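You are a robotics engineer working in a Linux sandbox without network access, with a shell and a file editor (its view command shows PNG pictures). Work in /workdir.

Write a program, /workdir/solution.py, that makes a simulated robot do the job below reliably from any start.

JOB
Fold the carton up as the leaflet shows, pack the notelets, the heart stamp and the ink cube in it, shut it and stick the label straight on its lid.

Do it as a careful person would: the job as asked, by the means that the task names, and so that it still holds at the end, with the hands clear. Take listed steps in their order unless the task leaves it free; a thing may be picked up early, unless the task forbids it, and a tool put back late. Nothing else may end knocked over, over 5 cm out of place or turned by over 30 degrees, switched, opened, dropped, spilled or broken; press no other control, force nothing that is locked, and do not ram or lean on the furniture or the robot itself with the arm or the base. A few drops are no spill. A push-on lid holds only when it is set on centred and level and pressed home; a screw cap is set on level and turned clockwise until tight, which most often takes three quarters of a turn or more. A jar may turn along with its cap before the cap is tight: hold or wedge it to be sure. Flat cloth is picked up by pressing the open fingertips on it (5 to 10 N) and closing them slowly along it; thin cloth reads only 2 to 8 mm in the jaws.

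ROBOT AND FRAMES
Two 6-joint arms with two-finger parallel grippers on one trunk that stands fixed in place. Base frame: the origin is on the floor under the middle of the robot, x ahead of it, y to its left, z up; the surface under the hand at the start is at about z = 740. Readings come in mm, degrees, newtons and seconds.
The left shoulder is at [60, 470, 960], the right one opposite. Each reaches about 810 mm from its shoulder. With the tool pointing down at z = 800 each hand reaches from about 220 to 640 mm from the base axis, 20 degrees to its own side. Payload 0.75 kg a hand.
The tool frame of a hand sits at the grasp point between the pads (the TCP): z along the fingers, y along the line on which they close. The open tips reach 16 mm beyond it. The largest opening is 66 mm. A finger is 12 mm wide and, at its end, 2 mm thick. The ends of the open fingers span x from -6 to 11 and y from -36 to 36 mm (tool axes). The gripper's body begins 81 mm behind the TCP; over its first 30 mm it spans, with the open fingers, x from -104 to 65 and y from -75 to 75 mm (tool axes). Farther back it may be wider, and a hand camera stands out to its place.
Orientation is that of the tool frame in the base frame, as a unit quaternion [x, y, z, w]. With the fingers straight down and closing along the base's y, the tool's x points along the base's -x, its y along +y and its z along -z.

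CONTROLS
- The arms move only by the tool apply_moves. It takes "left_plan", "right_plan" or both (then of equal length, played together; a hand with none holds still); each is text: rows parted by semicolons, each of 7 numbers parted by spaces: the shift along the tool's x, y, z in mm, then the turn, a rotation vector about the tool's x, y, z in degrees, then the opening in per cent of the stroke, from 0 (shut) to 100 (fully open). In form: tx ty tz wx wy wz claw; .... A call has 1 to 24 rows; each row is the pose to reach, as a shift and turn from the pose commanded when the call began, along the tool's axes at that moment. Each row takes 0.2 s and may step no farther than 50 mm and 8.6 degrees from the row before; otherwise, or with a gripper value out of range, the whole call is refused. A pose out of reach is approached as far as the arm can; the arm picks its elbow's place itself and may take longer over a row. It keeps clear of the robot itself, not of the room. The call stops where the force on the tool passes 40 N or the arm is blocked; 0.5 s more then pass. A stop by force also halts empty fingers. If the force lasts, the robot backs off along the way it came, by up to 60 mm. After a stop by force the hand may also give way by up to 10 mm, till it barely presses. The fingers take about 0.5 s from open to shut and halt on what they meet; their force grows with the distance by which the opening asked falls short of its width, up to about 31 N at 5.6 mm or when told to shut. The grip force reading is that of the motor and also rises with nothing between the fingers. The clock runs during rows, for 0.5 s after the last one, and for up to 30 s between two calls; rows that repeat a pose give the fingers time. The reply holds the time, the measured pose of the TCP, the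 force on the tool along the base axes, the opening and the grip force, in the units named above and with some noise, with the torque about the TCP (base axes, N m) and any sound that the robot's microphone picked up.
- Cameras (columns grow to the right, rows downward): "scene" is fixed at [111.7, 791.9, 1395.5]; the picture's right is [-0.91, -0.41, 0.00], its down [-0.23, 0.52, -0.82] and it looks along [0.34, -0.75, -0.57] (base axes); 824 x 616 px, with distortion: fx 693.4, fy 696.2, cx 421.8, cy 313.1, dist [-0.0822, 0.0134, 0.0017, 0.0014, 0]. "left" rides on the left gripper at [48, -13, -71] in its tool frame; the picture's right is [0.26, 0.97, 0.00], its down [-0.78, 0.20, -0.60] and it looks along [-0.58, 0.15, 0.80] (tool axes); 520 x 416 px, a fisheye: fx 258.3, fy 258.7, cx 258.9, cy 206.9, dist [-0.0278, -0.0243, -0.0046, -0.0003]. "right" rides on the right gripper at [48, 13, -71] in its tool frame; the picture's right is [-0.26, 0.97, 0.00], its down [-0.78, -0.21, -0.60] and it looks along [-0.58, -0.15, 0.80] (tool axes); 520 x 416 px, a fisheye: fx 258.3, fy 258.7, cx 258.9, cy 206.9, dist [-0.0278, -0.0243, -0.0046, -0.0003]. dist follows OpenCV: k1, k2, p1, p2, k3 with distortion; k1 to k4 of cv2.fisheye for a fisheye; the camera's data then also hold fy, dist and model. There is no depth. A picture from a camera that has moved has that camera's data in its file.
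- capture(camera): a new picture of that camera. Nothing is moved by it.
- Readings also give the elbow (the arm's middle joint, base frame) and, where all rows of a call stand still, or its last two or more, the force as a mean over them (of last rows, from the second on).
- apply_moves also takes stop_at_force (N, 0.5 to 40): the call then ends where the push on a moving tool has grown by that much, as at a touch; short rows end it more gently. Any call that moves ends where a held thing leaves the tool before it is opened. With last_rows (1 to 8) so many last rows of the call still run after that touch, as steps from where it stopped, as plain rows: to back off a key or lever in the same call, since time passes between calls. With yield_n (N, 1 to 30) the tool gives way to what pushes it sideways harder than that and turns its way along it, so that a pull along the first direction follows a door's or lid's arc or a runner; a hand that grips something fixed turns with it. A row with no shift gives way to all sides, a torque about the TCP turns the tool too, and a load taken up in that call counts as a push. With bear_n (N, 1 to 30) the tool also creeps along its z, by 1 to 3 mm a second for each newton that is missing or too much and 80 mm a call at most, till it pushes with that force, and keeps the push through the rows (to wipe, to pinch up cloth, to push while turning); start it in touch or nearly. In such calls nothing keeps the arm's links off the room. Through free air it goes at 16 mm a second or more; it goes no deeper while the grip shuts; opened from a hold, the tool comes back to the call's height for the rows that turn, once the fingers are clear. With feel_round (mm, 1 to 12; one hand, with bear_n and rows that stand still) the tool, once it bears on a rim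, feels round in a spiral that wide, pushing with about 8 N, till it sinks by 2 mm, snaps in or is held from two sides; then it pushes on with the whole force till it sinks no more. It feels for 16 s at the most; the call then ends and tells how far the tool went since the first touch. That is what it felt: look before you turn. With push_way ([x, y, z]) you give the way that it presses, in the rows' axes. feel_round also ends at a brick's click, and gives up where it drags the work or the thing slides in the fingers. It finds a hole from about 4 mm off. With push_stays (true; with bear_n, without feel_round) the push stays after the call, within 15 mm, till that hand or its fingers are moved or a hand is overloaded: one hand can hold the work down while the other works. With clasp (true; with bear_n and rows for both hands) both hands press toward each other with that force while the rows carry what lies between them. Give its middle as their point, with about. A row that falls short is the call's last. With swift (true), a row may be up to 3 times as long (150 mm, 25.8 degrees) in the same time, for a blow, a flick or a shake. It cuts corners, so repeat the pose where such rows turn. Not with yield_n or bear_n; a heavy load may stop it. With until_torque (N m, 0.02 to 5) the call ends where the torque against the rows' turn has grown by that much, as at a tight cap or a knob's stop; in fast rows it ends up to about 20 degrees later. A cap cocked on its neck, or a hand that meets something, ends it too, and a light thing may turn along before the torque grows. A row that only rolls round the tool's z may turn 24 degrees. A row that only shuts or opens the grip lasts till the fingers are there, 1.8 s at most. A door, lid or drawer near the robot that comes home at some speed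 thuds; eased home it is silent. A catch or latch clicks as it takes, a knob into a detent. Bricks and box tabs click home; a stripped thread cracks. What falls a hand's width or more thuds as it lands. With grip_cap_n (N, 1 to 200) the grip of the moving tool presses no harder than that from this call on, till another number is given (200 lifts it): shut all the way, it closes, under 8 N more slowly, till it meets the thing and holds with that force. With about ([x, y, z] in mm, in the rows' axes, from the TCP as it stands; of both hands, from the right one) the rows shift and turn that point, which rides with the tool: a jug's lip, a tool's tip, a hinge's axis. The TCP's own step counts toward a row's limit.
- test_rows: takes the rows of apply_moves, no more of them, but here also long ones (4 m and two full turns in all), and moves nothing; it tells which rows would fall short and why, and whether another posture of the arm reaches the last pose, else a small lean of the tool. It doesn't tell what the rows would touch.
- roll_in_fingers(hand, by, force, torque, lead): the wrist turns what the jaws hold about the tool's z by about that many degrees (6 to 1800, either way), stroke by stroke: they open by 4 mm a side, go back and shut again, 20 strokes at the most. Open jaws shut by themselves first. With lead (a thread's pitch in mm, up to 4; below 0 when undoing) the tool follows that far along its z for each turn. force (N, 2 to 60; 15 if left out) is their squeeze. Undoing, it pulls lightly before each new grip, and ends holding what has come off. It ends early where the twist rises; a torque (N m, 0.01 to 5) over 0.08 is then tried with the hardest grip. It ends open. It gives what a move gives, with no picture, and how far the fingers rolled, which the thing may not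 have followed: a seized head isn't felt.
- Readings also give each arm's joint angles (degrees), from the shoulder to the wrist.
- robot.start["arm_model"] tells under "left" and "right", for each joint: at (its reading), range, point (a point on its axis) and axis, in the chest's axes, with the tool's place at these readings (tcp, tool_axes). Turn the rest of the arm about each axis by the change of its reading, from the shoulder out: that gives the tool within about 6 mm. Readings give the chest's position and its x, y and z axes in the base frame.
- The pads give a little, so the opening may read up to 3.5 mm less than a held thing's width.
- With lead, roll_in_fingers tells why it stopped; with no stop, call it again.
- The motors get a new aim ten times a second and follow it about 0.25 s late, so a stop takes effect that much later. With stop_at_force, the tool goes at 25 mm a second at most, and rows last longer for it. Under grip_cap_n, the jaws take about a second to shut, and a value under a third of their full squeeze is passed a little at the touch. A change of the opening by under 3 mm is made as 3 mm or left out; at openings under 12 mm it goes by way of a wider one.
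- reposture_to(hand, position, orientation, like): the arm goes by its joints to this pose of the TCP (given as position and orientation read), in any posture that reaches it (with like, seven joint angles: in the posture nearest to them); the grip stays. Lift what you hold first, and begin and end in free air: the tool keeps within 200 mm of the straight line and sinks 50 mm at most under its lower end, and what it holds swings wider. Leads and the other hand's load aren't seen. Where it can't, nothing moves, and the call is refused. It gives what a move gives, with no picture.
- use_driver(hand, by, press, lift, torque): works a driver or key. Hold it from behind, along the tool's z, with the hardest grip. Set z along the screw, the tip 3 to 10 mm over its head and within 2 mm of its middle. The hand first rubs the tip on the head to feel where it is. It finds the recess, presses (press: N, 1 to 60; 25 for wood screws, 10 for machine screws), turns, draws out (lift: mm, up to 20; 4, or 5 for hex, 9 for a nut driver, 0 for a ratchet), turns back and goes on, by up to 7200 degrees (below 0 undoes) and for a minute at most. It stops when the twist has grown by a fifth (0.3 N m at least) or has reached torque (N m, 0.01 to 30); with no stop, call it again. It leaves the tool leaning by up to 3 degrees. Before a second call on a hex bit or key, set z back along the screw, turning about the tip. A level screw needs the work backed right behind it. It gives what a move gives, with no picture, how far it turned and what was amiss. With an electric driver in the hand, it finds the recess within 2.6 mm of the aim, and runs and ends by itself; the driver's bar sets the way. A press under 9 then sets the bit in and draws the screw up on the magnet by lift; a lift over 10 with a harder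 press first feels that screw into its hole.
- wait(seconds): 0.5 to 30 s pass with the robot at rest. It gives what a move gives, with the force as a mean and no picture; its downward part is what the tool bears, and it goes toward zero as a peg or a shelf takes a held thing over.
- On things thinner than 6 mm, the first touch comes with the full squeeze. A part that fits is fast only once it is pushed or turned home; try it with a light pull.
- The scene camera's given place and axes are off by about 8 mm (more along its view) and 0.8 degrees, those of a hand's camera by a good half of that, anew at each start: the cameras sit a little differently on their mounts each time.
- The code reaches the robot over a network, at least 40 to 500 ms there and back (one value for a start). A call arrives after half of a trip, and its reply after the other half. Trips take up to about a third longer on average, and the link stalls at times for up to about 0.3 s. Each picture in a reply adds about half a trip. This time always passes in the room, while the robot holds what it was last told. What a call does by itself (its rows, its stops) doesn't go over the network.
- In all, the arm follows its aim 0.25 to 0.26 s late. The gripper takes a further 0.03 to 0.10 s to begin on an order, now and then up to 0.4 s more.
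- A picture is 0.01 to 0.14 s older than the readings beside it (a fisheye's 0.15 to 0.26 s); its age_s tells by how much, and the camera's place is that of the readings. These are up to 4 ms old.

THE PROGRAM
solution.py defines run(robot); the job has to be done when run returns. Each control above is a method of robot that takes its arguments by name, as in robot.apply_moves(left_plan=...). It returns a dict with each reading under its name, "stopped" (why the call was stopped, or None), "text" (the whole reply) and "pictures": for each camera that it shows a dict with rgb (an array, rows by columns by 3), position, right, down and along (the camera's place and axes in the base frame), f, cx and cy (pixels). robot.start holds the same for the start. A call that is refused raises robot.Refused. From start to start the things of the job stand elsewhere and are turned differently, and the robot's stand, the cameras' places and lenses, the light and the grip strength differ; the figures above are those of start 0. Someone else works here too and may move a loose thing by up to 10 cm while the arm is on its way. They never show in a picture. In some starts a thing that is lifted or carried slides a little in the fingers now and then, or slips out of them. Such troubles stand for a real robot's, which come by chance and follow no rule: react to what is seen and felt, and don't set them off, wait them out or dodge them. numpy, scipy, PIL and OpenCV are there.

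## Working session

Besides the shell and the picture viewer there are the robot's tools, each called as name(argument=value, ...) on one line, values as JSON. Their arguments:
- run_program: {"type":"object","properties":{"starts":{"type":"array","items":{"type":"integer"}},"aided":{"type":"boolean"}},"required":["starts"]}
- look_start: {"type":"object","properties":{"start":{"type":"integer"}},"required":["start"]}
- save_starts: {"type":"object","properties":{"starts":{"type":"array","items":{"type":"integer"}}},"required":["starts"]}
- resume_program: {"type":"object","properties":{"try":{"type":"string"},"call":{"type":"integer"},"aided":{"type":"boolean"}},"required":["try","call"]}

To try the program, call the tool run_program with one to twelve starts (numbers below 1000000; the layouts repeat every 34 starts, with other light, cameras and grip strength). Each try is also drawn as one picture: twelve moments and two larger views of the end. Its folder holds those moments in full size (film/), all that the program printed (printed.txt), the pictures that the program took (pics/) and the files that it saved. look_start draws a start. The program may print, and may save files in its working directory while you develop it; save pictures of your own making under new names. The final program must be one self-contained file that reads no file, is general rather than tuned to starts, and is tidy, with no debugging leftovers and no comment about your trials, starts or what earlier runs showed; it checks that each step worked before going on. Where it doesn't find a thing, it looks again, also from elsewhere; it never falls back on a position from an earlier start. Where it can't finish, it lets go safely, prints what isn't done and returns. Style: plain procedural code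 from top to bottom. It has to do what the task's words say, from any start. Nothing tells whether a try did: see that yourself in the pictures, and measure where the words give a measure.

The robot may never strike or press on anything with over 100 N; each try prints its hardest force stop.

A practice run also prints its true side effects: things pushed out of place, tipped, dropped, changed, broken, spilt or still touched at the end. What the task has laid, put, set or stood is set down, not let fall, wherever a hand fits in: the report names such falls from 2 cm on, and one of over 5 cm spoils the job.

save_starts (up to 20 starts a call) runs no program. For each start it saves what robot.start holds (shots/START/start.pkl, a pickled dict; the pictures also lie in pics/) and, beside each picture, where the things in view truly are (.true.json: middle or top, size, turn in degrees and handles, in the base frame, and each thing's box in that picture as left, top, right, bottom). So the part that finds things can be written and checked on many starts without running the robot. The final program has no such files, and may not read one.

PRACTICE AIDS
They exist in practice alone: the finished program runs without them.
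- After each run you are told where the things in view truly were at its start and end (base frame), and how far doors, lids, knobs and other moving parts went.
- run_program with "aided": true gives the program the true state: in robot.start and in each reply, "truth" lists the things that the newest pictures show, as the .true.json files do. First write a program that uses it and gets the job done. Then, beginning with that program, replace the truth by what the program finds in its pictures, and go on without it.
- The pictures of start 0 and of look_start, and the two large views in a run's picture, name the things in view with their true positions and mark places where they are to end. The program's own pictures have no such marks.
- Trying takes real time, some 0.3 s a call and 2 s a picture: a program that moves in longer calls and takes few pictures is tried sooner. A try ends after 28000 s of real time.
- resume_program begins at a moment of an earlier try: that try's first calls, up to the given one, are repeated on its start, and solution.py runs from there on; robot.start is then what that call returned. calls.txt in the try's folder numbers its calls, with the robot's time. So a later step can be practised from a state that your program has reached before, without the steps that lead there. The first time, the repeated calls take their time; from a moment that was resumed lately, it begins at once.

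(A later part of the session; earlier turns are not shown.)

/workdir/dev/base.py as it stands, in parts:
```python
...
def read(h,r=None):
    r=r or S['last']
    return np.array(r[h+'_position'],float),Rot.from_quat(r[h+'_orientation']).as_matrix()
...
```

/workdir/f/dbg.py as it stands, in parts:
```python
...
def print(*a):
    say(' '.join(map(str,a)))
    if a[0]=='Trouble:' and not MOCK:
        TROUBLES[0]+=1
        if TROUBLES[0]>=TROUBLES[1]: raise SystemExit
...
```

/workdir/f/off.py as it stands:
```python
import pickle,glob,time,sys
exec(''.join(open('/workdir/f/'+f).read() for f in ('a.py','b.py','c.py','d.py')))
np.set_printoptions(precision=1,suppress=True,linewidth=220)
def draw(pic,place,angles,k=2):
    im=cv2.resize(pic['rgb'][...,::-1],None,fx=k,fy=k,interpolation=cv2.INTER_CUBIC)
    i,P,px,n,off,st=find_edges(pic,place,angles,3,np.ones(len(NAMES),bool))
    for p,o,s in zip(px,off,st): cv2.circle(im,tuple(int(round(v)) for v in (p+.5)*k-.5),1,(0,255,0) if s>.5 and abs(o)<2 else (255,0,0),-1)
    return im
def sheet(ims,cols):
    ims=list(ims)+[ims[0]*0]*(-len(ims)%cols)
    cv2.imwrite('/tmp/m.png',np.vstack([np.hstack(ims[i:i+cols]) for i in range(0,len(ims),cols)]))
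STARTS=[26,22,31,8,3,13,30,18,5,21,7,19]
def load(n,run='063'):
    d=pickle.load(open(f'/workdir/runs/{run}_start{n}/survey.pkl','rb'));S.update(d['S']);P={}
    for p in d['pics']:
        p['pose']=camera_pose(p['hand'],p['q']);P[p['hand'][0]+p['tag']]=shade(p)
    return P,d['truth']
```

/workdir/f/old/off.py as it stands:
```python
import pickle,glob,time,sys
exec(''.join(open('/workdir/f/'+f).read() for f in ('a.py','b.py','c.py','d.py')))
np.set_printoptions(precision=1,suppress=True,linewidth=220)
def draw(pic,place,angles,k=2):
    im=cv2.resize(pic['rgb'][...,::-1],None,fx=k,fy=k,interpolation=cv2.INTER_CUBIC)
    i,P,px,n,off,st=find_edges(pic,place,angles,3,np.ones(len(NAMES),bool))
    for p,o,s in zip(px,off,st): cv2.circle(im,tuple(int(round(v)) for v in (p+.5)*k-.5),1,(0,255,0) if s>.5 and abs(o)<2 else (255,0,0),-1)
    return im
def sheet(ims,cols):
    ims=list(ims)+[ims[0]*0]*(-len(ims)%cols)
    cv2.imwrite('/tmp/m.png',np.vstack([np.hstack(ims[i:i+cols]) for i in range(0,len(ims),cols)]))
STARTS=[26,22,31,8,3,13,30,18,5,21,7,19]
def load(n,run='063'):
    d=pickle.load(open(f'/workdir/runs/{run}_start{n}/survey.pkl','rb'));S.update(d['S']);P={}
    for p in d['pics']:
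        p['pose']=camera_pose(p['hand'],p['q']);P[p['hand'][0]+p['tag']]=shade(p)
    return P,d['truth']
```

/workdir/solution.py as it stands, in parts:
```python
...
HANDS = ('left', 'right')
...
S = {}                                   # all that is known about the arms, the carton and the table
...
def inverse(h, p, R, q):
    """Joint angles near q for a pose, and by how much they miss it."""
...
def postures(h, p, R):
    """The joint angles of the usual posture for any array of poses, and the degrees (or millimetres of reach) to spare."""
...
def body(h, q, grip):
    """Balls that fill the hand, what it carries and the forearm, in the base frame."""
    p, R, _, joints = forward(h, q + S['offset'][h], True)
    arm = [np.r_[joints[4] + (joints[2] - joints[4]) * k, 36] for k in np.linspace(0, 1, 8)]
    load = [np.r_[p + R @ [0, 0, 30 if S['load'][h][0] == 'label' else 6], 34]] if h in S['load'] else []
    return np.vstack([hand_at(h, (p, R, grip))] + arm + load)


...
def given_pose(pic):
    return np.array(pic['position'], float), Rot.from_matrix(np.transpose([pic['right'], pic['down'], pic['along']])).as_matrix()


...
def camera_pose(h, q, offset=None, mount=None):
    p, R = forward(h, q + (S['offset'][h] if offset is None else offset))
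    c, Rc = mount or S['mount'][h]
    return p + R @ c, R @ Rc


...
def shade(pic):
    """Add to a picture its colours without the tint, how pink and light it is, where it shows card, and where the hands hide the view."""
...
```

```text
truly, parts that move: carton front wall turns from 90 (shut) to 0 (open) degrees: 0 at the start, -1.6 to 155.7 on the way, 89.3 at the end; carton right front ear turns from 90 (shut) to 0 (open) degrees: -0 at the start, -35.9 to 140.3 on the way, 89.4 at the end; carton right outer wall turns from 90 (shut) to 0 (open) degrees: -0 at the start, -13.8 to 90.5 on the way, 89.4 at the end; carton left front ear turns from 90 (shut) to 0 (open) degrees: -0 at the start, -35.1 to 139.5 on the way, 89.4 at the end; carton back wall turns from 90 (shut) to 0 (open) degrees: -0 at the start, -0 to 100 on the way, 91.2 at the end; carton left outer wall turns from 90 (shut) to 0 (open) degrees: -0 at the start, -13.7 to 90.5 on the way, 89.5 at the end; carton right wall top turns from 90 (shut) to 0 (open) degrees: -0 at the start, -2.3 to 103.3 on the way, 87.6 at the end; carton right back ear turns from 90 (shut) to 0 (open) degrees: 0 at the start, -76.5 to 148.3 on the way, 89.4 at the end

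start 243: the program ran to its end; ended at 2056 s after 1069 calls; force stops 1, the hardest at 40 N; side effects: none; picture: runs/085_start243/film.png
truly, at the start (base frame, mm): carton middle [313.0, -90.0, 741.0], turned -58.0 degrees; notelets middle [290.0, -366.0, 755.0], turned -97.0 degrees; carton inside top [317.0, -88.0, 742.0], turned -58.0 degrees; heart stamp middle [376.0, -393.0, 757.0], turned -108.0 degrees; ink cube middle [458.0, -393.0, 755.0], turned -95.0 degrees; label middle [315.0, 208.0, 815.0], turned -99.0 degrees; carton left outer wall middle [260.0, -4.0, 741.0], turned to -0.0 degrees (shut 90.0, open 0.0); carton left wall top middle [246.0, 19.0, 741.0], turned to -0.0 degrees (shut 90.0, open 0.0); carton left front ear middle [206.0, -47.0, 741.0], turned to -0.0 degrees (shut 90.0, open 0.0); carton left back ear middle [323.0, 25.0, 741.0], turned to 0.0 degrees (shut 90.0, open 0.0); carton front wall middle [253.0, -127.0, 741.0], turned to 0.0 degrees (shut 90.0, open 0.0); carton back wall middle [374.0, -53.0, 741.0], turned to -0.0 degrees (shut 90.0, open 0.0); carton left inner wall middle [232.0, 42.0, 741.0], turned to -0.0 degrees (shut 90.0, open 0.0); carton left lid wing middle [389.0, 58.0, 741.0], turned to 0.0 degrees (shut 90.0, open 0.0); carton right outer wall middle [367.0, -176.0, 741.0], turned to -0.0 degrees (shut 90.0, open 0.0); carton lid middle [433.0, -16.0, 741.0], turned to -0.0 degrees (shut 90.0, open 0.0)
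truly, at the end (base frame, mm): carton middle [455.0, -56.0, 741.0], turned -80.0 degrees; notelets middle [290.0, -366.0, 755.0], turned -97.0 degrees; carton inside top [459.0, -56.0, 742.0], turned -80.0 degrees; heart stamp middle [376.0, -393.0, 757.0], turned -108.0 degrees; ink cube middle [458.0, -393.0, 755.0], turned -95.0 degrees; label middle [315.0, 208.0, 815.0], turned -99.0 degrees; label feeder middle [362.0, 200.0, 777.0], turned -99.0 degrees; gift box parts board middle [373.0, -382.0, 743.0], turned -101.0 degrees; carton right inner wall middle [481.0, -204.0, 767.0], turned to 12.4 degrees (shut 90.0, open 0.0); carton right front ear middle [434.0, -137.0, 769.0], turned to 82.1 degrees (shut 90.0, open 0.0); carton right wall top middle [477.0, -181.0, 754.0], turned to 0.9 degrees (shut 90.0, open 0.0); carton right lid wing middle [556.0, -126.0, 823.0], turned to -0.6 degrees (shut 90.0, open 0.0); carton right outer wall middle [472.0, -155.0, 747.0], turned to 14.8 degrees (shut 90.0, open 0.0); carton right back ear middle [498.0, -125.0, 767.0], turned to 85.6 degrees (shut 90.0, open 0.0); carton front wall middle [402.0, -66.0, 764.0], turned to 72.1 degrees (shut 90.0, open 0.0); carton left wall top middle [437.0, 45.0, 785.0], turned to 34.8 degrees (shut 90.0, open 0.0)
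truly, parts that move: carton left outer wall turns from 90 (shut) to 0 (open) degrees: -0 at the start, -13.1 to 111.2 on the way, 56.5 at the end; carton left wall top turns from 90 (shut) to 0 (open) degrees: -0 at the start, -4.4 to 66.5 on the way, 34.8 at the end; carton left front ear turns from 90 (shut) to 0 (open) degrees: -0 at the start, -38.6 to 141.2 on the way, 83.2 at the end; carton left back ear turns from 90 (shut) to 0 (open) degrees: 0 at the start, -66.6 to 148.5 on the way, 86.2 at the end; carton front wall turns from 90 (shut) to 0 (open) degrees: 0 at the start, -1.9 to 156.5 on the way, 72.1 at the end; carton back wall turns from 90 (shut) to 0 (open) degrees: -0 at the start, -0.4 to 98.4 on the way, 79.6 at the end; carton left inner wall turns from 90 (shut) to 0 (open) degrees: -0 at the start, -3.2 to 127.2 on the way, 75.1 at the end; carton left lid wing turns from 90 (shut) to 0 (open) degrees: 0 at the start, 0 to 34 on the way, 32.7 at the end
Trouble: the left inner wall does not click home
Trouble: the left inner wall does not click home
Trouble: the left inner wall does not click home
Trouble: the left inner wall does not click home
Trouble: stopped in row 5 (right hand): the force on the tool passed its limit at 40 N (the readings are from after the stop); the commanded pose is now the measured one
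Not done: rolling in the left side; rolling in the right side; folding the right wing; folding the left wing; folding the tuck; packing the notelets; packing the heart stamp; packing the ink cube; shutting the lid; sticking the label on; pressing the label down

start 244: the program ran to its end; ended at 1385 s after 728 calls; force stops 0; side effects: none; picture: runs/085_start244/film.png
truly, at the start (base frame, mm): carton middle [322.0, 152.0, 741.0], turned -78.0 degrees; notelets middle [440.0, -303.0, 755.0], turned 73.0 degrees; carton inside top [326.0, 153.0, 742.0], turned -78.0 degrees; heart stamp middle [359.0, -260.0, 757.0], turned 62.0 degrees; ink cube middle [279.0, -245.0, 755.0], turned 75.0 degrees; label middle [357.0, 411.0, 815.0], turned -53.0 degrees; carton back wall middle [392.0, 167.0, 741.0], turned to -0.0 degrees (shut 90.0, open 0.0); carton left back ear middle [370.0, 258.0, 741.0], turned to 0.0 degrees (shut 90.0, open 0.0); carton left outer wall middle [301.0, 251.0, 741.0], turned to -0.0 degrees (shut 90.0, open 0.0); carton lid middle [460.0, 182.0, 741.0], turned to -0.0 degrees (shut 90.0, open 0.0); carton left lid wing middle [443.0, 266.0, 741.0], turned to 0.0 degrees (shut 90.0, open 0.0); carton left wall top middle [295.0, 277.0, 741.0], turned to -0.0 degrees (shut 90.0, open 0.0); carton left inner wall middle [289.0, 303.0, 741.0], turned to -0.0 degrees (shut 90.0, open 0.0); carton front wall middle [253.0, 137.0, 741.0], turned to 0.0 degrees (shut 90.0, open 0.0); carton right back ear middle [410.0, 76.0, 741.0], turned to 0.0 degrees (shut 90.0, open 0.0); carton left front ear middle [235.0, 228.0, 741.0], turned to -0.0 degrees (shut 90.0, open 0.0)
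truly, at the end (base frame, mm): carton inside top [386.0, 75.0, 742.0], turned -73.0 degrees; label middle [390.0, 55.0, 790.0], turned -73.0 degrees; carton left wall top middle [361.0, 145.0, 791.0], turned to 88.6 degrees (shut 90.0, open 0.0); label feeder middle [395.0, 440.0, 777.0], turned -53.0 degrees; gift box parts board middle [361.0, -271.0, 743.0], turned 69.0 degrees; carton left outer wall middle [360.0, 147.0, 766.0], turned to 89.4 degrees (shut 90.0, open 0.0); carton left lid wing middle [362.0, 139.0, 771.0], turned to 88.8 degrees (shut 90.0, open 0.0); carton left inner wall middle [362.0, 142.0, 767.0], turned to 90.5 degrees (shut 90.0, open 0.0); carton lid middle [382.0, 74.0, 789.0], turned to 91.4 degrees (shut 90.0, open 0.0); carton back wall middle [426.0, 87.0, 766.0], turned to 91.2 degrees (shut 90.0, open 0.0); carton front wall middle [338.0, 61.0, 766.0], turned to 89.3 degrees (shut 90.0, open 0.0); carton tuck flap middle [340.0, 62.0, 765.0], turned to 88.0 degrees (shut 90.0, open 0.0); carton right wall top middle [403.0, 4.0, 791.0], turned to 91.8 degrees (shut 90.0, open 0.0); carton right lid wing middle [401.0, 9.0, 771.0], turned to 88.8 degrees (shut 90.0, open 0.0); carton right inner wall middle [402.0, 6.0, 767.0], turned to 87.4 degrees (shut 90.0, open 0.0); carton right outer wall middle [404.0, 1.0, 766.0], turned to 89.5 degrees (shut 90.0, open 0.0)
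truly, parts that move: carton back wall turns from 90 (shut) to 0 (open) degrees: -0 at the start, -0 to 98.6 on the way, 91.2 at the end; carton left back ear turns from 90 (shut) to 0 (open) degrees: 0 at the start, -57.8 to 148.3 on the way, 89.4 at the end; carton left outer wall turns from 90 (shut) to 0 (open) degrees: -0 at the start, -12.6 to 90.1 on the way, 89.4 at the end; carton lid turns from 90 (shut) to 0 (open) degrees: -0 at the start, -70.2 to 91.5 on the way, 91.4 at the end; carton left lid wing turns from 90 (shut) to 0 (open) degrees: 0 at the start, -11.5 to 145.1 on the way, 88.8 at the end; carton left wall top turns from 90 (shut) to 0 (open) degrees: -0 at the start, -1.6 to 100.3 on the way, 88.6 at the end; carton left inner wall turns from 90 (shut) to 0 (open) degrees: -0 at the start, -0 to 107.7 on the way, 90.5 at the end; carton front wall turns from 90 (shut) to 0 (open) degrees: 0 at the start, -1.6 to 154.4 on the way, 89.3 at the end

start 245: the program ran to its end; ended at 1307 s after 748 calls; force stops 0; side effects: none; picture: runs/085_start245/film.png
truly, at the start (base frame, mm): carton middle [284.0, 89.0, 741.0], turned -101.0 degrees; notelets middle [341.0, -352.0, 755.0], turned -62.0 degrees; carton inside top [288.0, 88.0, 742.0], turned -101.0 degrees; heart stamp middle [427.0, -325.0, 757.0], turned -73.0 degrees; ink cube middle [495.0, -279.0, 755.0], turned -60.0 degrees; label middle [342.0, 361.0, 815.0], turned -101.0 degrees; gift box parts board middle [419.0, -318.0, 743.0], turned -66.0 degrees; carton left back ear middle [370.0, 167.0, 741.0], turned to 0.0 degrees (shut 90.0, open 0.0); carton back wall middle [354.0, 75.0, 741.0], turned to -0.0 degrees (shut 90.0, open 0.0);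 carton left outer wall middle [304.0, 188.0, 741.0], turned to -0.0 degrees (shut 90.0, open 0.0); carton left wall top middle [309.0, 215.0, 741.0], turned to -0.0 degrees (shut 90.0, open 0.0); carton left lid wing middle [440.0, 146.0, 741.0], turned to 0.0 degrees (shut 90.0, open 0.0); carton lid middle [423.0, 62.0, 741.0], turned to -0.0 degrees (shut 90.0, open 0.0); carton left inner wall middle [314.0, 241.0, 741.0], turned to -0.0 degrees (shut 90.0, open 0.0); carton left front ear middle [235.0, 194.0, 741.0], turned to -0.0 degrees (shut 90.0, open 0.0); carton front wall middle [215.0, 103.0, 741.0], turned to 0.0 degrees (shut 90.0, open 0.0)
truly, at the end (base frame, mm): carton inside top [357.0, 81.0, 742.0], turned -70.0 degrees; label middle [362.0, 60.0, 790.0], turned -70.0 degrees; label feeder middle [389.0, 352.0, 777.0], turned -101.0 degrees; carton left wall top middle [327.0, 148.0, 791.0], turned to 93.9 degrees (shut 90.0, open 0.0); gift box parts board middle [419.0, -318.0, 743.0], turned -66.0 degrees; carton left lid wing middle [329.0, 143.0, 771.0], turned to 88.8 degrees (shut 90.0, open 0.0); carton left outer wall middle [327.0, 151.0, 766.0], turned to 89.5 degrees (shut 90.0, open 0.0); carton left inner wall middle [328.0, 146.0, 766.0], turned to 85.3 degrees (shut 90.0, open 0.0); carton lid middle [353.0, 79.0, 789.0], turned to 91.4 degrees (shut 90.0, open 0.0); carton back wall middle [396.0, 95.0, 766.0], turned to 91.1 degrees (shut 90.0, open 0.0); carton tuck flap middle [311.0, 64.0, 765.0], turned to 88.0 degrees (shut 90.0, open 0.0); carton front wall middle [309.0, 63.0, 766.0], turned to 89.3 degrees (shut 90.0, open 0.0); carton right wall top middle [378.0, 10.0, 791.0], turned to 89.4 degrees (shut 90.0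, open 0.0); carton right lid wing middle [376.0, 15.0, 771.0], turned to 88.8 degrees (shut 90.0, open 0.0); carton right inner wall middle [377.0, 13.0, 767.0], turned to 89.7 degrees (shut 90.0, open 0.0); carton right outer wall middle [379.0, 8.0, 766.0], turned to 89.4 degrees (shut 90.0, open 0.0)
truly, parts that move: carton left back ear turns from 90 (shut) to 0 (open) degrees: 0 at the start, -64.2 to 148.5 on the way, 89.4 at the end; carton back wall turns from 90 (shut) to 0 (open) degrees: -0 at the start, -0.1 to 94.3 on the way, 91.1 at the end; carton left outer wall turns from 90 (shut) to 0 (open) degrees: -0 at the start, -11.2 to 90.3 on the way, 89.5 at the end; carton left wall top turns from 90 (shut) to 0 (open) degrees: -0 at the start, -3.3 to 101.4 on the way, 93.9 at the end; carton left lid wing turns from 90 (shut) to 0 (open) degrees: 0 at the start, -13.2 to 144.7 on the way, 88.8 at the end; carton lid turns from 90 (shut) to 0 (open) degrees: -0 at the start, -71.1 to 91.5 on the way, 91.4 at the end; carton left inner wall turns from 90 (shut) to 0 (open) degrees: -0 at the start, -0.1 to 110.5 on the way, 85.3 at the end; carton left front ear turns from 90 (shut) to 0 (open) degrees: -0 at the start, -33.2 to 143.2 on the way, 89.4 at the end

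start 246: the program ran to its end; ended at 1414 s after 805 calls; force stops 0; side effects: none; picture: runs/085_start246/film.png
truly, at the start (base frame, mm): carton middle [312.0, -17.0, 741.0], turned -61.0 degrees; notelets middle [337.0, -389.0, 755.0], turned -8.0 degrees; carton inside top [316.0, -15.0, 742.0], turned -61.0 degrees; heart stamp middle [365.0, -303.0, 758.0], turned -19.0 degrees; ink cube middle [367.0, -222.0, 757.0], turned -6.0 degrees; label middle [384.0, 374.0, 815.0], turned -121.0 degrees; gift box parts board middle [354.0, -306.0, 744.0], turned -12.0 degrees; carton left outer wall middle [263.0, 71.0, 741.0], turned to 0.0 degrees (shut 90.0, open 0.0); carton left wall top middle [249.0, 95.0, 741.0], turned to -0.0 degrees (shut 90.0, open 0.0); carton left back ear middle [327.0, 98.0, 741.0], turned to 0.0 degrees (shut 90.0, open 0.0); carton left front ear middle [206.0, 30.0, 741.0], turned to -0.0 degrees (shut 90.0, open 0.0); carton back wall middle [374.0, 18.0, 741.0], turned to -0.1 degrees (shut 90.0, open 0.0); carton front wall middle [251.0, -52.0, 741.0], turned to 0.1 degrees (shut 90.0, open 0.0); carton left inner wall middle [236.0, 118.0, 741.0], turned to -0.0 degrees (shut 90.0, open 0.0); carton right inner wall middle [388.0, -152.0, 741.0], turned to -0.0 degrees (shut 90.0, open 0.0); carton left lid wing middle [394.0, 127.0, 741.0], turned to -0.0 degrees (shut 90.0, open 0.0)
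truly, at the end (base frame, mm): carton inside top [352.0, 124.0, 742.0], turned -69.0 degrees; label middle [359.0, 104.0, 790.0], turned -69.0 degrees; label feeder middle [425.0, 349.0, 777.0], turned -121.0 degrees; carton left wall top middle [322.0, 192.0, 791.0], turned to 89.9 degrees (shut 90.0, open 0.0); carton left lid wing middle [324.0, 186.0, 771.0], turned to 88.8 degrees (shut 90.0, open 0.0); gift box parts board middle [362.0, -303.0, 743.0], turned -15.0 degrees; carton left outer wall middle [322.0, 194.0, 766.0], turned to 89.4 degrees (shut 90.0, open 0.0); carton left inner wall middle [323.0, 189.0, 767.0], turned to 89.3 degrees (shut 90.0, open 0.0); carton lid middle [348.0, 123.0, 789.0], turned to 91.4 degrees (shut 90.0, open 0.0); carton back wall middle [391.0, 139.0, 766.0], turned to 91.2 degrees (shut 90.0, open 0.0); carton tuck flap middle [307.0, 107.0, 765.0], turned to 88.0 degrees (shut 90.0, open 0.0); carton front wall middle [305.0, 107.0, 766.0], turned to 89.3 degrees (shut 90.0, open 0.0); carton right wall top middle [374.0, 54.0, 791.0], turned to 89.8 degrees (shut 90.0, open 0.0); carton right lid wing middle [372.0, 59.0, 771.0], turned to 88.8 degrees (shut 90.0, open 0.0); carton right inner wall middle [373.0, 57.0, 767.0], turned to 89.4 degrees (shut 90.0, open 0.0); carton right outer wall middle [375.0, 52.0, 766.0], turned to 89.4 degrees (shut 90.0, open 0.0)
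truly, parts that move: carton left outer wall turns from 90 (shut) to 0 (open) degrees: 0 at the start, -10.9 to 90.4 on the way, 89.4 at the end; carton left wall top turns from 90 (shut) to 0 (open) degrees: -0 at the start, -2.8 to 102.7 on the way, 89.9 at the end; carton left back ear turns from 90 (shut) to 0 (open) degrees: 0 at the start, -73.5 to 147.6 on the way, 89.4 at the end; carton left front ear turns from 90 (shut) to 0 (open) degrees: -0 at the start, -49 to 139 on the way, 89.4 at the end; carton back wall turns from 90 (shut) to 0 (open) degrees: -0.1 at the start, -0.1 to 99.4 on the way, 91.2 at the end; carton front wall turns from 90 (shut) to 0 (open) degrees: 0.1 at the start, -1.4 to 159.6 on the way, 89.3 at the end; carton left inner wall turns from 90 (shut) to 0 (open) degrees: -0 at the start, -0 to 99.5 on the way, 89.3 at the end; carton right inner wall turns from 90 (shut) to 0 (open) degrees: -0 at the start, -0 to 96.8 on the way, 89.4 at the end

start 247: the program ran to its end; ended at 1352 s after 748 calls; force stops 0; side effects: none; picture: runs/085_start247/film.png
truly, at the start (base frame, mm): carton middle [418.0, -133.0, 741.0], turned -114.0 degrees; notelets middle [434.0, -346.0, 757.0], turned 179.0 degrees; carton inside top [422.0, -134.0, 742.0], turned -114.0 degrees; heart stamp middle [416.0, -435.0, 758.0], turned 168.0 degrees; ink cube middle [424.0, -516.0, 756.0], turned -179.0 degrees; label middle [411.0, 299.0, 815.0], turned -76.0 degrees; carton front wall middle [354.0, -104.0, 741.0], turned to -0.0 degrees (shut 90.0, open 0.0); carton left front ear middle [394.0, -19.0, 741.0], turned to -0.0 degrees (shut 90.0, open 0.0); carton right front ear middle [317.0, -189.0, 741.0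], turned to -0.0 degrees (shut 90.0, open 0.0); carton left outer wall middle [460.0, -40.0, 741.0], turned to 0.0 degrees (shut 90.0, open 0.0); carton left wall top middle [471.0, -16.0, 741.0], turned to 0.0 degrees (shut 90.0, open 0.0); carton left inner wall middle [482.0, 9.0, 741.0], turned to 0.0 degrees (shut 90.0, open 0.0); carton right outer wall middle [377.0, -225.0, 741.0], turned to -0.1 degrees (shut 90.0, open 0.0); carton left back ear middle [520.0, -76.0, 741.0], turned to 0.0 degrees (shut 90.0, open 0.0); carton right wall top middle [366.0, -249.0, 741.0], turned to -0.0 degrees (shut 90.0, open 0.0); carton back wall middle [483.0, -162.0, 741.0], turned to 0.1 degrees (shut 90.0, open 0.0)
truly, at the end (base frame, mm): carton inside top [384.0, 60.0, 742.0], turned -70.0 degrees; label middle [384.0, 42.0, 790.0], turned -70.0 degrees; label feeder middle [458.0, 311.0, 777.0], turned -76.0 degrees; carton left wall top middle [355.0, 129.0, 791.0], turned to 87.8 degrees (shut 90.0, open 0.0); carton left outer wall middle [354.0, 131.0, 766.0], turned to 89.4 degrees (shut 90.0, open 0.0); carton left lid wing middle [357.0, 123.0, 771.0], turned to 88.8 degrees (shut 90.0, open 0.0); carton left inner wall middle [356.0, 126.0, 767.0], turned to 91.4 degrees (shut 90.0, open 0.0); gift box parts board middle [442.0, -424.0, 743.0], turned 169.0 degrees; carton lid middle [380.0, 59.0, 789.0], turned to 91.4 degrees (shut 90.0, open 0.0); carton back wall middle [423.0, 74.0, 766.0], turned to 91.2 degrees (shut 90.0, open 0.0); carton tuck flap middle [338.0, 44.0, 765.0], turned to 88.1 degrees (shut 90.0, open 0.0); carton front wall middle [336.0, 44.0, 766.0], turned to 89.3 degrees (shut 90.0, open 0.0); carton right wall top middle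 [405.0, -10.0, 791.0], turned to 90.1 degrees (shut 90.0, open 0.0); carton right outer wall middle [406.0, -12.0, 766.0], turned to 89.4 degrees (shut 90.0, open 0.0); carton right lid wing middle [403.0, -5.0, 771.0], turned to 88.8 degrees (shut 90.0, open 0.0); carton right inner wall middle [404.0, -8.0, 767.0], turned to 89.1 degrees (shut 90.0, open 0.0)
truly, parts that move: carton front wall turns from 90 (shut) to 0 (open) degrees: -0 at the start, -1.7 to 159.7 on the way, 89.3 at the end; carton left front ear turns from 90 (shut) to 0 (open) degrees: -0 at the start, -48.5 to 143.1 on the way, 89.4 at the end; carton right front ear turns from 90 (shut) to 0 (open) degrees: -0 at the start, -49 to 141.4 on the way, 89.4 at the end; carton left outer wall turns from 90 (shut) to 0 (open) degrees: 0 at the start, -15.7 to 89.8 on the way, 89.4 at the end; carton left wall top turns from 90 (shut) to 0 (open) degrees: 0 at the start, -3.6 to 95.4 on the way, 87.8 at the end; carton left inner wall turns from 90 (shut) to 0 (open) degrees: 0 at the start, 0 to 107.7 on the way, 91.4 at the end; carton right outer wall turns from 90 (shut) to 0 (open) degrees: -0.1 at the start, -14.1 to 90.5 on the way, 89.4 at the end; carton left back ear turns from 90 (shut) to 0 (open) degrees: 0 at the start, -69.6 to 147.6 on the way, 89.4 at the end

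start 248: the program ran to its end; ended at 1412 s after 743 calls; force stops 0; side effects: none; picture: runs/085_start248/film.png
truly, at the start (base frame, mm): carton middle [375.0, -50.0, 741.0], turned -90.0 degrees; notelets middle [627.0, -428.0, 755.0], turned 79.0 degrees; carton inside top [379.0, -50.0, 742.0], turned -90.0 degrees; heart stamp middle [543.0, -394.0, 757.0], turned 68.0 degrees; ink cube middle [462.0, -387.0, 755.0], turned 81.0 degrees; label middle [340.0, 271.0, 815.0], turned -97.0 degrees; carton left front ear middle [305.0, 42.0, 741.0], turned to -0.0 degrees (shut 90.0, open 0.0); carton front wall middle [304.0, -51.0, 741.0], turned to 0.0 degrees (shut 90.0, open 0.0); carton left outer wall middle [374.0, 51.0, 741.0], turned to -0.0 degrees (shut 90.0, open 0.0); carton left wall top middle [374.0, 78.0, 741.0], turned to -0.0 degrees (shut 90.0, open 0.0); carton left inner wall middle [374.0, 104.0, 741.0], turned to -0.0 degrees (shut 90.0, open 0.0); carton right front ear middle [306.0, -144.0, 741.0], turned to -0.0 degrees (shut 90.0, open 0.0); carton left back ear middle [444.0, 43.0, 741.0], turned to 0.0 degrees (shut 90.0, open 0.0); carton back wall middle [446.0, -50.0, 741.0], turned to -0.0 degrees (shut 90.0, open 0.0); carton right outer wall middle [375.0, -151.0, 741.0], turned to -0.0 degrees (shut 90.0, open 0.0); carton right wall top middle [375.0, -179.0, 741.0], turned to -0.0 degrees (shut 90.0, open 0.0)
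truly, at the end (base frame, mm): carton inside top [386.0, 24.0, 742.0], turned -99.0 degrees; label middle [383.0, 3.0, 790.0], turned -98.0 degrees; label feeder middle [388.0, 265.0, 777.0], turned -97.0 degrees; carton left wall top middle [394.0, 97.0, 791.0], turned to 84.6 degrees (shut 90.0, open 0.0); carton left outer wall middle [394.0, 100.0, 766.0], turned to 89.5 degrees (shut 90.0, open 0.0); carton left inner wall middle [393.0, 95.0, 767.0], turned to 94.5 degrees (shut 90.0, open 0.0); carton right wall top middle [370.0, -48.0, 791.0], turned to 88.4 degrees (shut 90.0, open 0.0); gift box parts board middle [545.0, -405.0, 743.0], turned 75.0 degrees; carton right outer wall middle [370.0, -51.0, 766.0], turned to 89.4 degrees (shut 90.0, open 0.0); carton lid middle [382.0, 24.0, 789.0], turned to 91.4 degrees (shut 90.0, open 0.0); carton right lid wing middle [371.0, -43.0, 771.0], turned to 88.8 degrees (shut 90.0, open 0.0); carton right inner wall middle [371.0, -46.0, 767.0], turned to 90.8 degrees (shut 90.0, open 0.0); carton front wall middle [336.0, 32.0, 766.0], turned to 89.3 degrees (shut 90.0, open 0.0); carton tuck flap middle [338.0, 31.0, 765.0], turned to 88.1 degrees (shut 90.0, open 0.0); carton back wall middle [427.0, 17.0, 766.0], turned to 91.2 degrees (shut 90.0, open 0.0)
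truly, parts that move: carton left front ear turns from 90 (shut) to 0 (open) degrees: -0 at the start, -35.2 to 143.6 on the way, 89.4 at the end; carton front wall turns from 90 (shut) to 0 (open) degrees: 0 at the start, -1.3 to 155.4 on the way, 89.3 at the end; carton left outer wall turns from 90 (shut) to 0 (open) degrees: -0 at the start, -12.7 to 90.5 on the way, 89.5 at the end; carton left wall top turns from 90 (shut) to 0 (open) degrees: -0 at the start, -2.7 to 91.4 on the way, 84.6 at the end; carton left inner wall turns from 90 (shut) to 0 (open) degrees: -0 at the start, -0 to 111.6 on the way, 94.5 at the end; carton right front ear turns from 90 (shut) to 0 (open) degrees: -0 at the start, -35.9 to 141 on the way, 89.4 at the end; carton left back ear turns from 90 (shut) to 0 (open) degrees: 0 at the start, -59.8 to 148.7 on the way, 89.4 at the end; carton back wall turns from 90 (shut) to 0 (open) degrees: -0 at the start, -0 to 97 on the way, 91.2 at the end

start 249: the program ran to its end; ended at 1579 s after 751 calls; force stops 0; side effects: none; picture: runs/085_start249/film.png
truly, at the start (base frame, mm): carton middle [362.0, 33.0, 741.0], turned -90.0 degrees; notelets middle [407.0, -319.0, 755.0], turned -87.0 degrees; carton inside top [366.0, 33.0, 742.0], turned -90.0 degrees; heart stamp middle [497.0, -330.0, 757.0], turned -98.0 degrees; ink cube middle [577.0, -316.0, 755.0], turned -85.0 degrees; label middle [378.0, 384.0, 815.0], turned -123.0 degrees; carton left outer wall middle [362.0, 134.0, 741.0], turned to -0.0 degrees (shut 90.0, open 0.0); carton left front ear middle [292.0, 126.0, 741.0], turned to -0.0 degrees (shut 90.0, open 0.0); carton front wall middle [291.0, 33.0, 741.0], turned to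 0.0 degrees (shut 90.0, open 0.0); carton left wall top middle [362.0, 162.0, 741.0], turned to -0.0 degrees (shut 90.0, open 0.0); gift box parts board middle [492.0, -320.0, 743.0], turned -91.0 degrees; carton left back ear middle [431.0, 126.0, 741.0], turned to 0.0 degrees (shut 90.0, open 0.0); carton right inner wall middle [362.0, -122.0, 741.0], turned to -0.0 degrees (shut 90.0, open 0.0); carton left inner wall middle [362.0, 188.0, 741.0], turned to -0.0 degrees (shut 90.0, open 0.0); carton back wall middle [433.0, 33.0, 741.0], turned to -0.0 degrees (shut 90.0, open 0.0); carton right wall top middle [362.0, -95.0, 741.0], turned to -0.0 degrees (shut 90.0, open 0.0)
truly, at the end (base frame, mm): carton inside top [339.0, 153.0, 742.0], turned -72.0 degrees; label middle [339.0, 134.0, 790.0], turned -72.0 degrees; carton left wall top middle [312.0, 222.0, 791.0], turned to 89.7 degrees (shut 90.0, open 0.0); label feeder middle [418.0, 359.0, 777.0], turned -122.0 degrees; carton left lid wing middle [314.0, 216.0, 771.0], turned to 88.8 degrees (shut 90.0, open 0.0); carton left outer wall middle [311.0, 224.0, 766.0], turned to 89.4 degrees (shut 90.0, open 0.0); carton lid middle [335.0, 152.0, 789.0], turned to 91.4 degrees (shut 90.0, open 0.0); carton back wall middle [378.0, 166.0, 766.0], turned to 91.2 degrees (shut 90.0, open 0.0); carton tuck flap middle [293.0, 138.0, 765.0], turned to 88.0 degrees (shut 90.0, open 0.0); carton front wall middle [291.0, 137.0, 766.0], turned to 89.3 degrees (shut 90.0, open 0.0); gift box parts board middle [492.0, -320.0, 743.0], turned -91.0 degrees; carton right wall top middle [358.0, 82.0, 791.0], turned to 88.2 degrees (shut 90.0, open 0.0); carton right lid wing middle [356.0, 87.0, 771.0], turned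 to 88.8 degrees (shut 90.0, open 0.0); carton right inner wall middle [357.0, 85.0, 767.0], turned to 90.9 degrees (shut 90.0, open 0.0); carton right outer wall middle [359.0, 80.0, 766.0], turned to 89.4 degrees (shut 90.0, open 0.0)
truly, parts that move: carton left outer wall turns from 90 (shut) to 0 (open) degrees: -0 at the start, -12.2 to 90.5 on the way, 89.4 at the end; carton left front ear turns from 90 (shut) to 0 (open) degrees: -0 at the start, -37.3 to 146.3 on the way, 89.4 at the end; carton front wall turns from 90 (shut) to 0 (open) degrees: 0 at the start, -2 to 155.9 on the way, 89.3 at the end; carton left wall top turns from 90 (shut) to 0 (open) degrees: -0 at the start, -2.2 to 102.2 on the way, 89.7 at the end; carton left back ear turns from 90 (shut) to 0 (open) degrees: 0 at the start, -66.9 to 147.4 on the way, 89.4 at the end; carton right inner wall turns from 90 (shut) to 0 (open) degrees: -0 at the start, -0 to 106.9 on the way, 90.9 at the end; carton left inner wall turns from 90 (shut) to 0 (open) degrees: -0 at the start, -0 to 107.8 on the way, 89.5 at the end; carton back wall turns from 90 (shut) to 0 (open) degrees: -0 at the start, -0 to 97.6 on the way, 91.2 at the end
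Trouble: the heart stamp has been moved
```

```bash
cd /workdir; cp solution.py f/old/solution_085.py; cat > /tmp/t.py <<'E'
exec(open('/workdir/f/off.py').read())
import json,os
from PIL import Image
run=sys.argv[1]
st=pickle.load(open('/workdir/runs/084_start234/mark_11.pkl','rb'));S.update(st);S['tint']={}
for h in HANDS: S['offset'][h]=np.zeros(6);S['mount'][h]=S['given mount'][h]
def pic_of(f):
    h=f.split('_')[-1]
    d=json.load(open(f+'.json'));d['rgb']=np.array(Image.open(f+'.png').convert('RGB'));d['hand']=h
    c,Rc=given_pose(d);c0,R0=S['given mount'][h];R=Rc@R0.T
    q0=postures(h,c-R@c0,R)[0]
    d['q']=inverse(h,c-R@c0,R,q0)[0];d['pose']=camera_pose(h,d['q'])
    d['hands']=body(h,d['q'],100)
    return shade(d)
fs=sorted([f[:-4] for f in glob.glob('/workdir/runs/%s/pics/*.png'%run) if 'scene' not in f and '/000' not in f],key=lambda f:int(os.path.basename(f).split('_')[0]))
print(' '.join(os.path.basename(f)[:5] for f in fs))
E
for s in 241 243; do python3 /tmp/t.py 085_start$s; done; python3 - <<'E'
import glob,os
from PIL import Image,ImageDraw
for s in (241,243):
    fs=sorted([f for f in glob.glob('/workdir/runs/085_start%d/pics/*.png'%s) if 'scene' not in f],key=lambda f:int(os.path.basename(f).split('_')[0]))
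    ns=[int(os.path.basename(f).split('_')[0]) for f in fs]
    k=next(i for i in range(20,len(ns)-1) if ns[i+1]-ns[i]>=30 and fs[i].endswith('left.png') and ns[i]>300)
    sel=fs[k-7:k+5]
    m=Image.new('RGB',(520*4,416*3))
    for i,f in enumerate(sel):
        im=Image.open(f).convert('RGB');ImageDraw.Draw(im).text((5,5),os.path.basename(f),fill='yellow');m.paste(im,(520*(i%4),416*(i//4)))
    m.save('/tmp/m%d.png'%s)
E
```

```text
004_r 009_l 013_l 017_l 020_l 025_r 029_r 033_r 038_l 042_l 046_l 051_r 055_r 059_r 065_r 085_l 089_r 094_r 108_r 123_r 130_r 148_l 151_r 157_r 169_r 185_r 192_r 209_l 212_r 218_r 235_r 237_r 249_r 256_l 267_r 272_l 277_l 291_l 298_l 309_r 314_l 319_l 332_l 338_l 350_r 353_r 358_r 371_r 373_r 386_r 394_r 400_r 412_r 424_r 432_l 438_l 450_l 462_l 464_l 478_l 481_l 495_l 547_l 551_l 558_l 606_l 609_r 628_l 631_r 647_l 652_l 658_l 675_l 678_r 695_l 698_r 714_l 718_r 734_l 739_r 755_l 759_l 765_l 779_l 792_l
004_r 010_l 013_l 017_l 021_l 026_r 030_r 034_r 039_l 043_l 047_l 052_r 056_r 060_r 067_r 087_l 091_r 109_l 113_r 118_r 132_r 147_r 154_r 172_l 175_r 180_r 193_r 209_r 215_r 232_l 236_r 241_r 258_r 260_r 272_r 279_l 290_r 295_l 300_l 314_l 320_r 332_l 335_l 341_l 354_l 360_l 371_r 375_r 380_r 394_r 396_r 409_r 415_l 426_r 432_r 438_r 450_r 462_r 469_l 480_r 485_l 491_l 503_l 516_l 524_l 535_r 541_l 547_l 560_l 563_l 580_l 601_l 605_l 611_l 657_l 703_l 759_l 762_l 772_r 776_l 786_r 791_l 798_l 846_l 892_l 945_l 948_r 964_l 968_l 974_l 1024_ 1070_ 1123_ 1126_
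```

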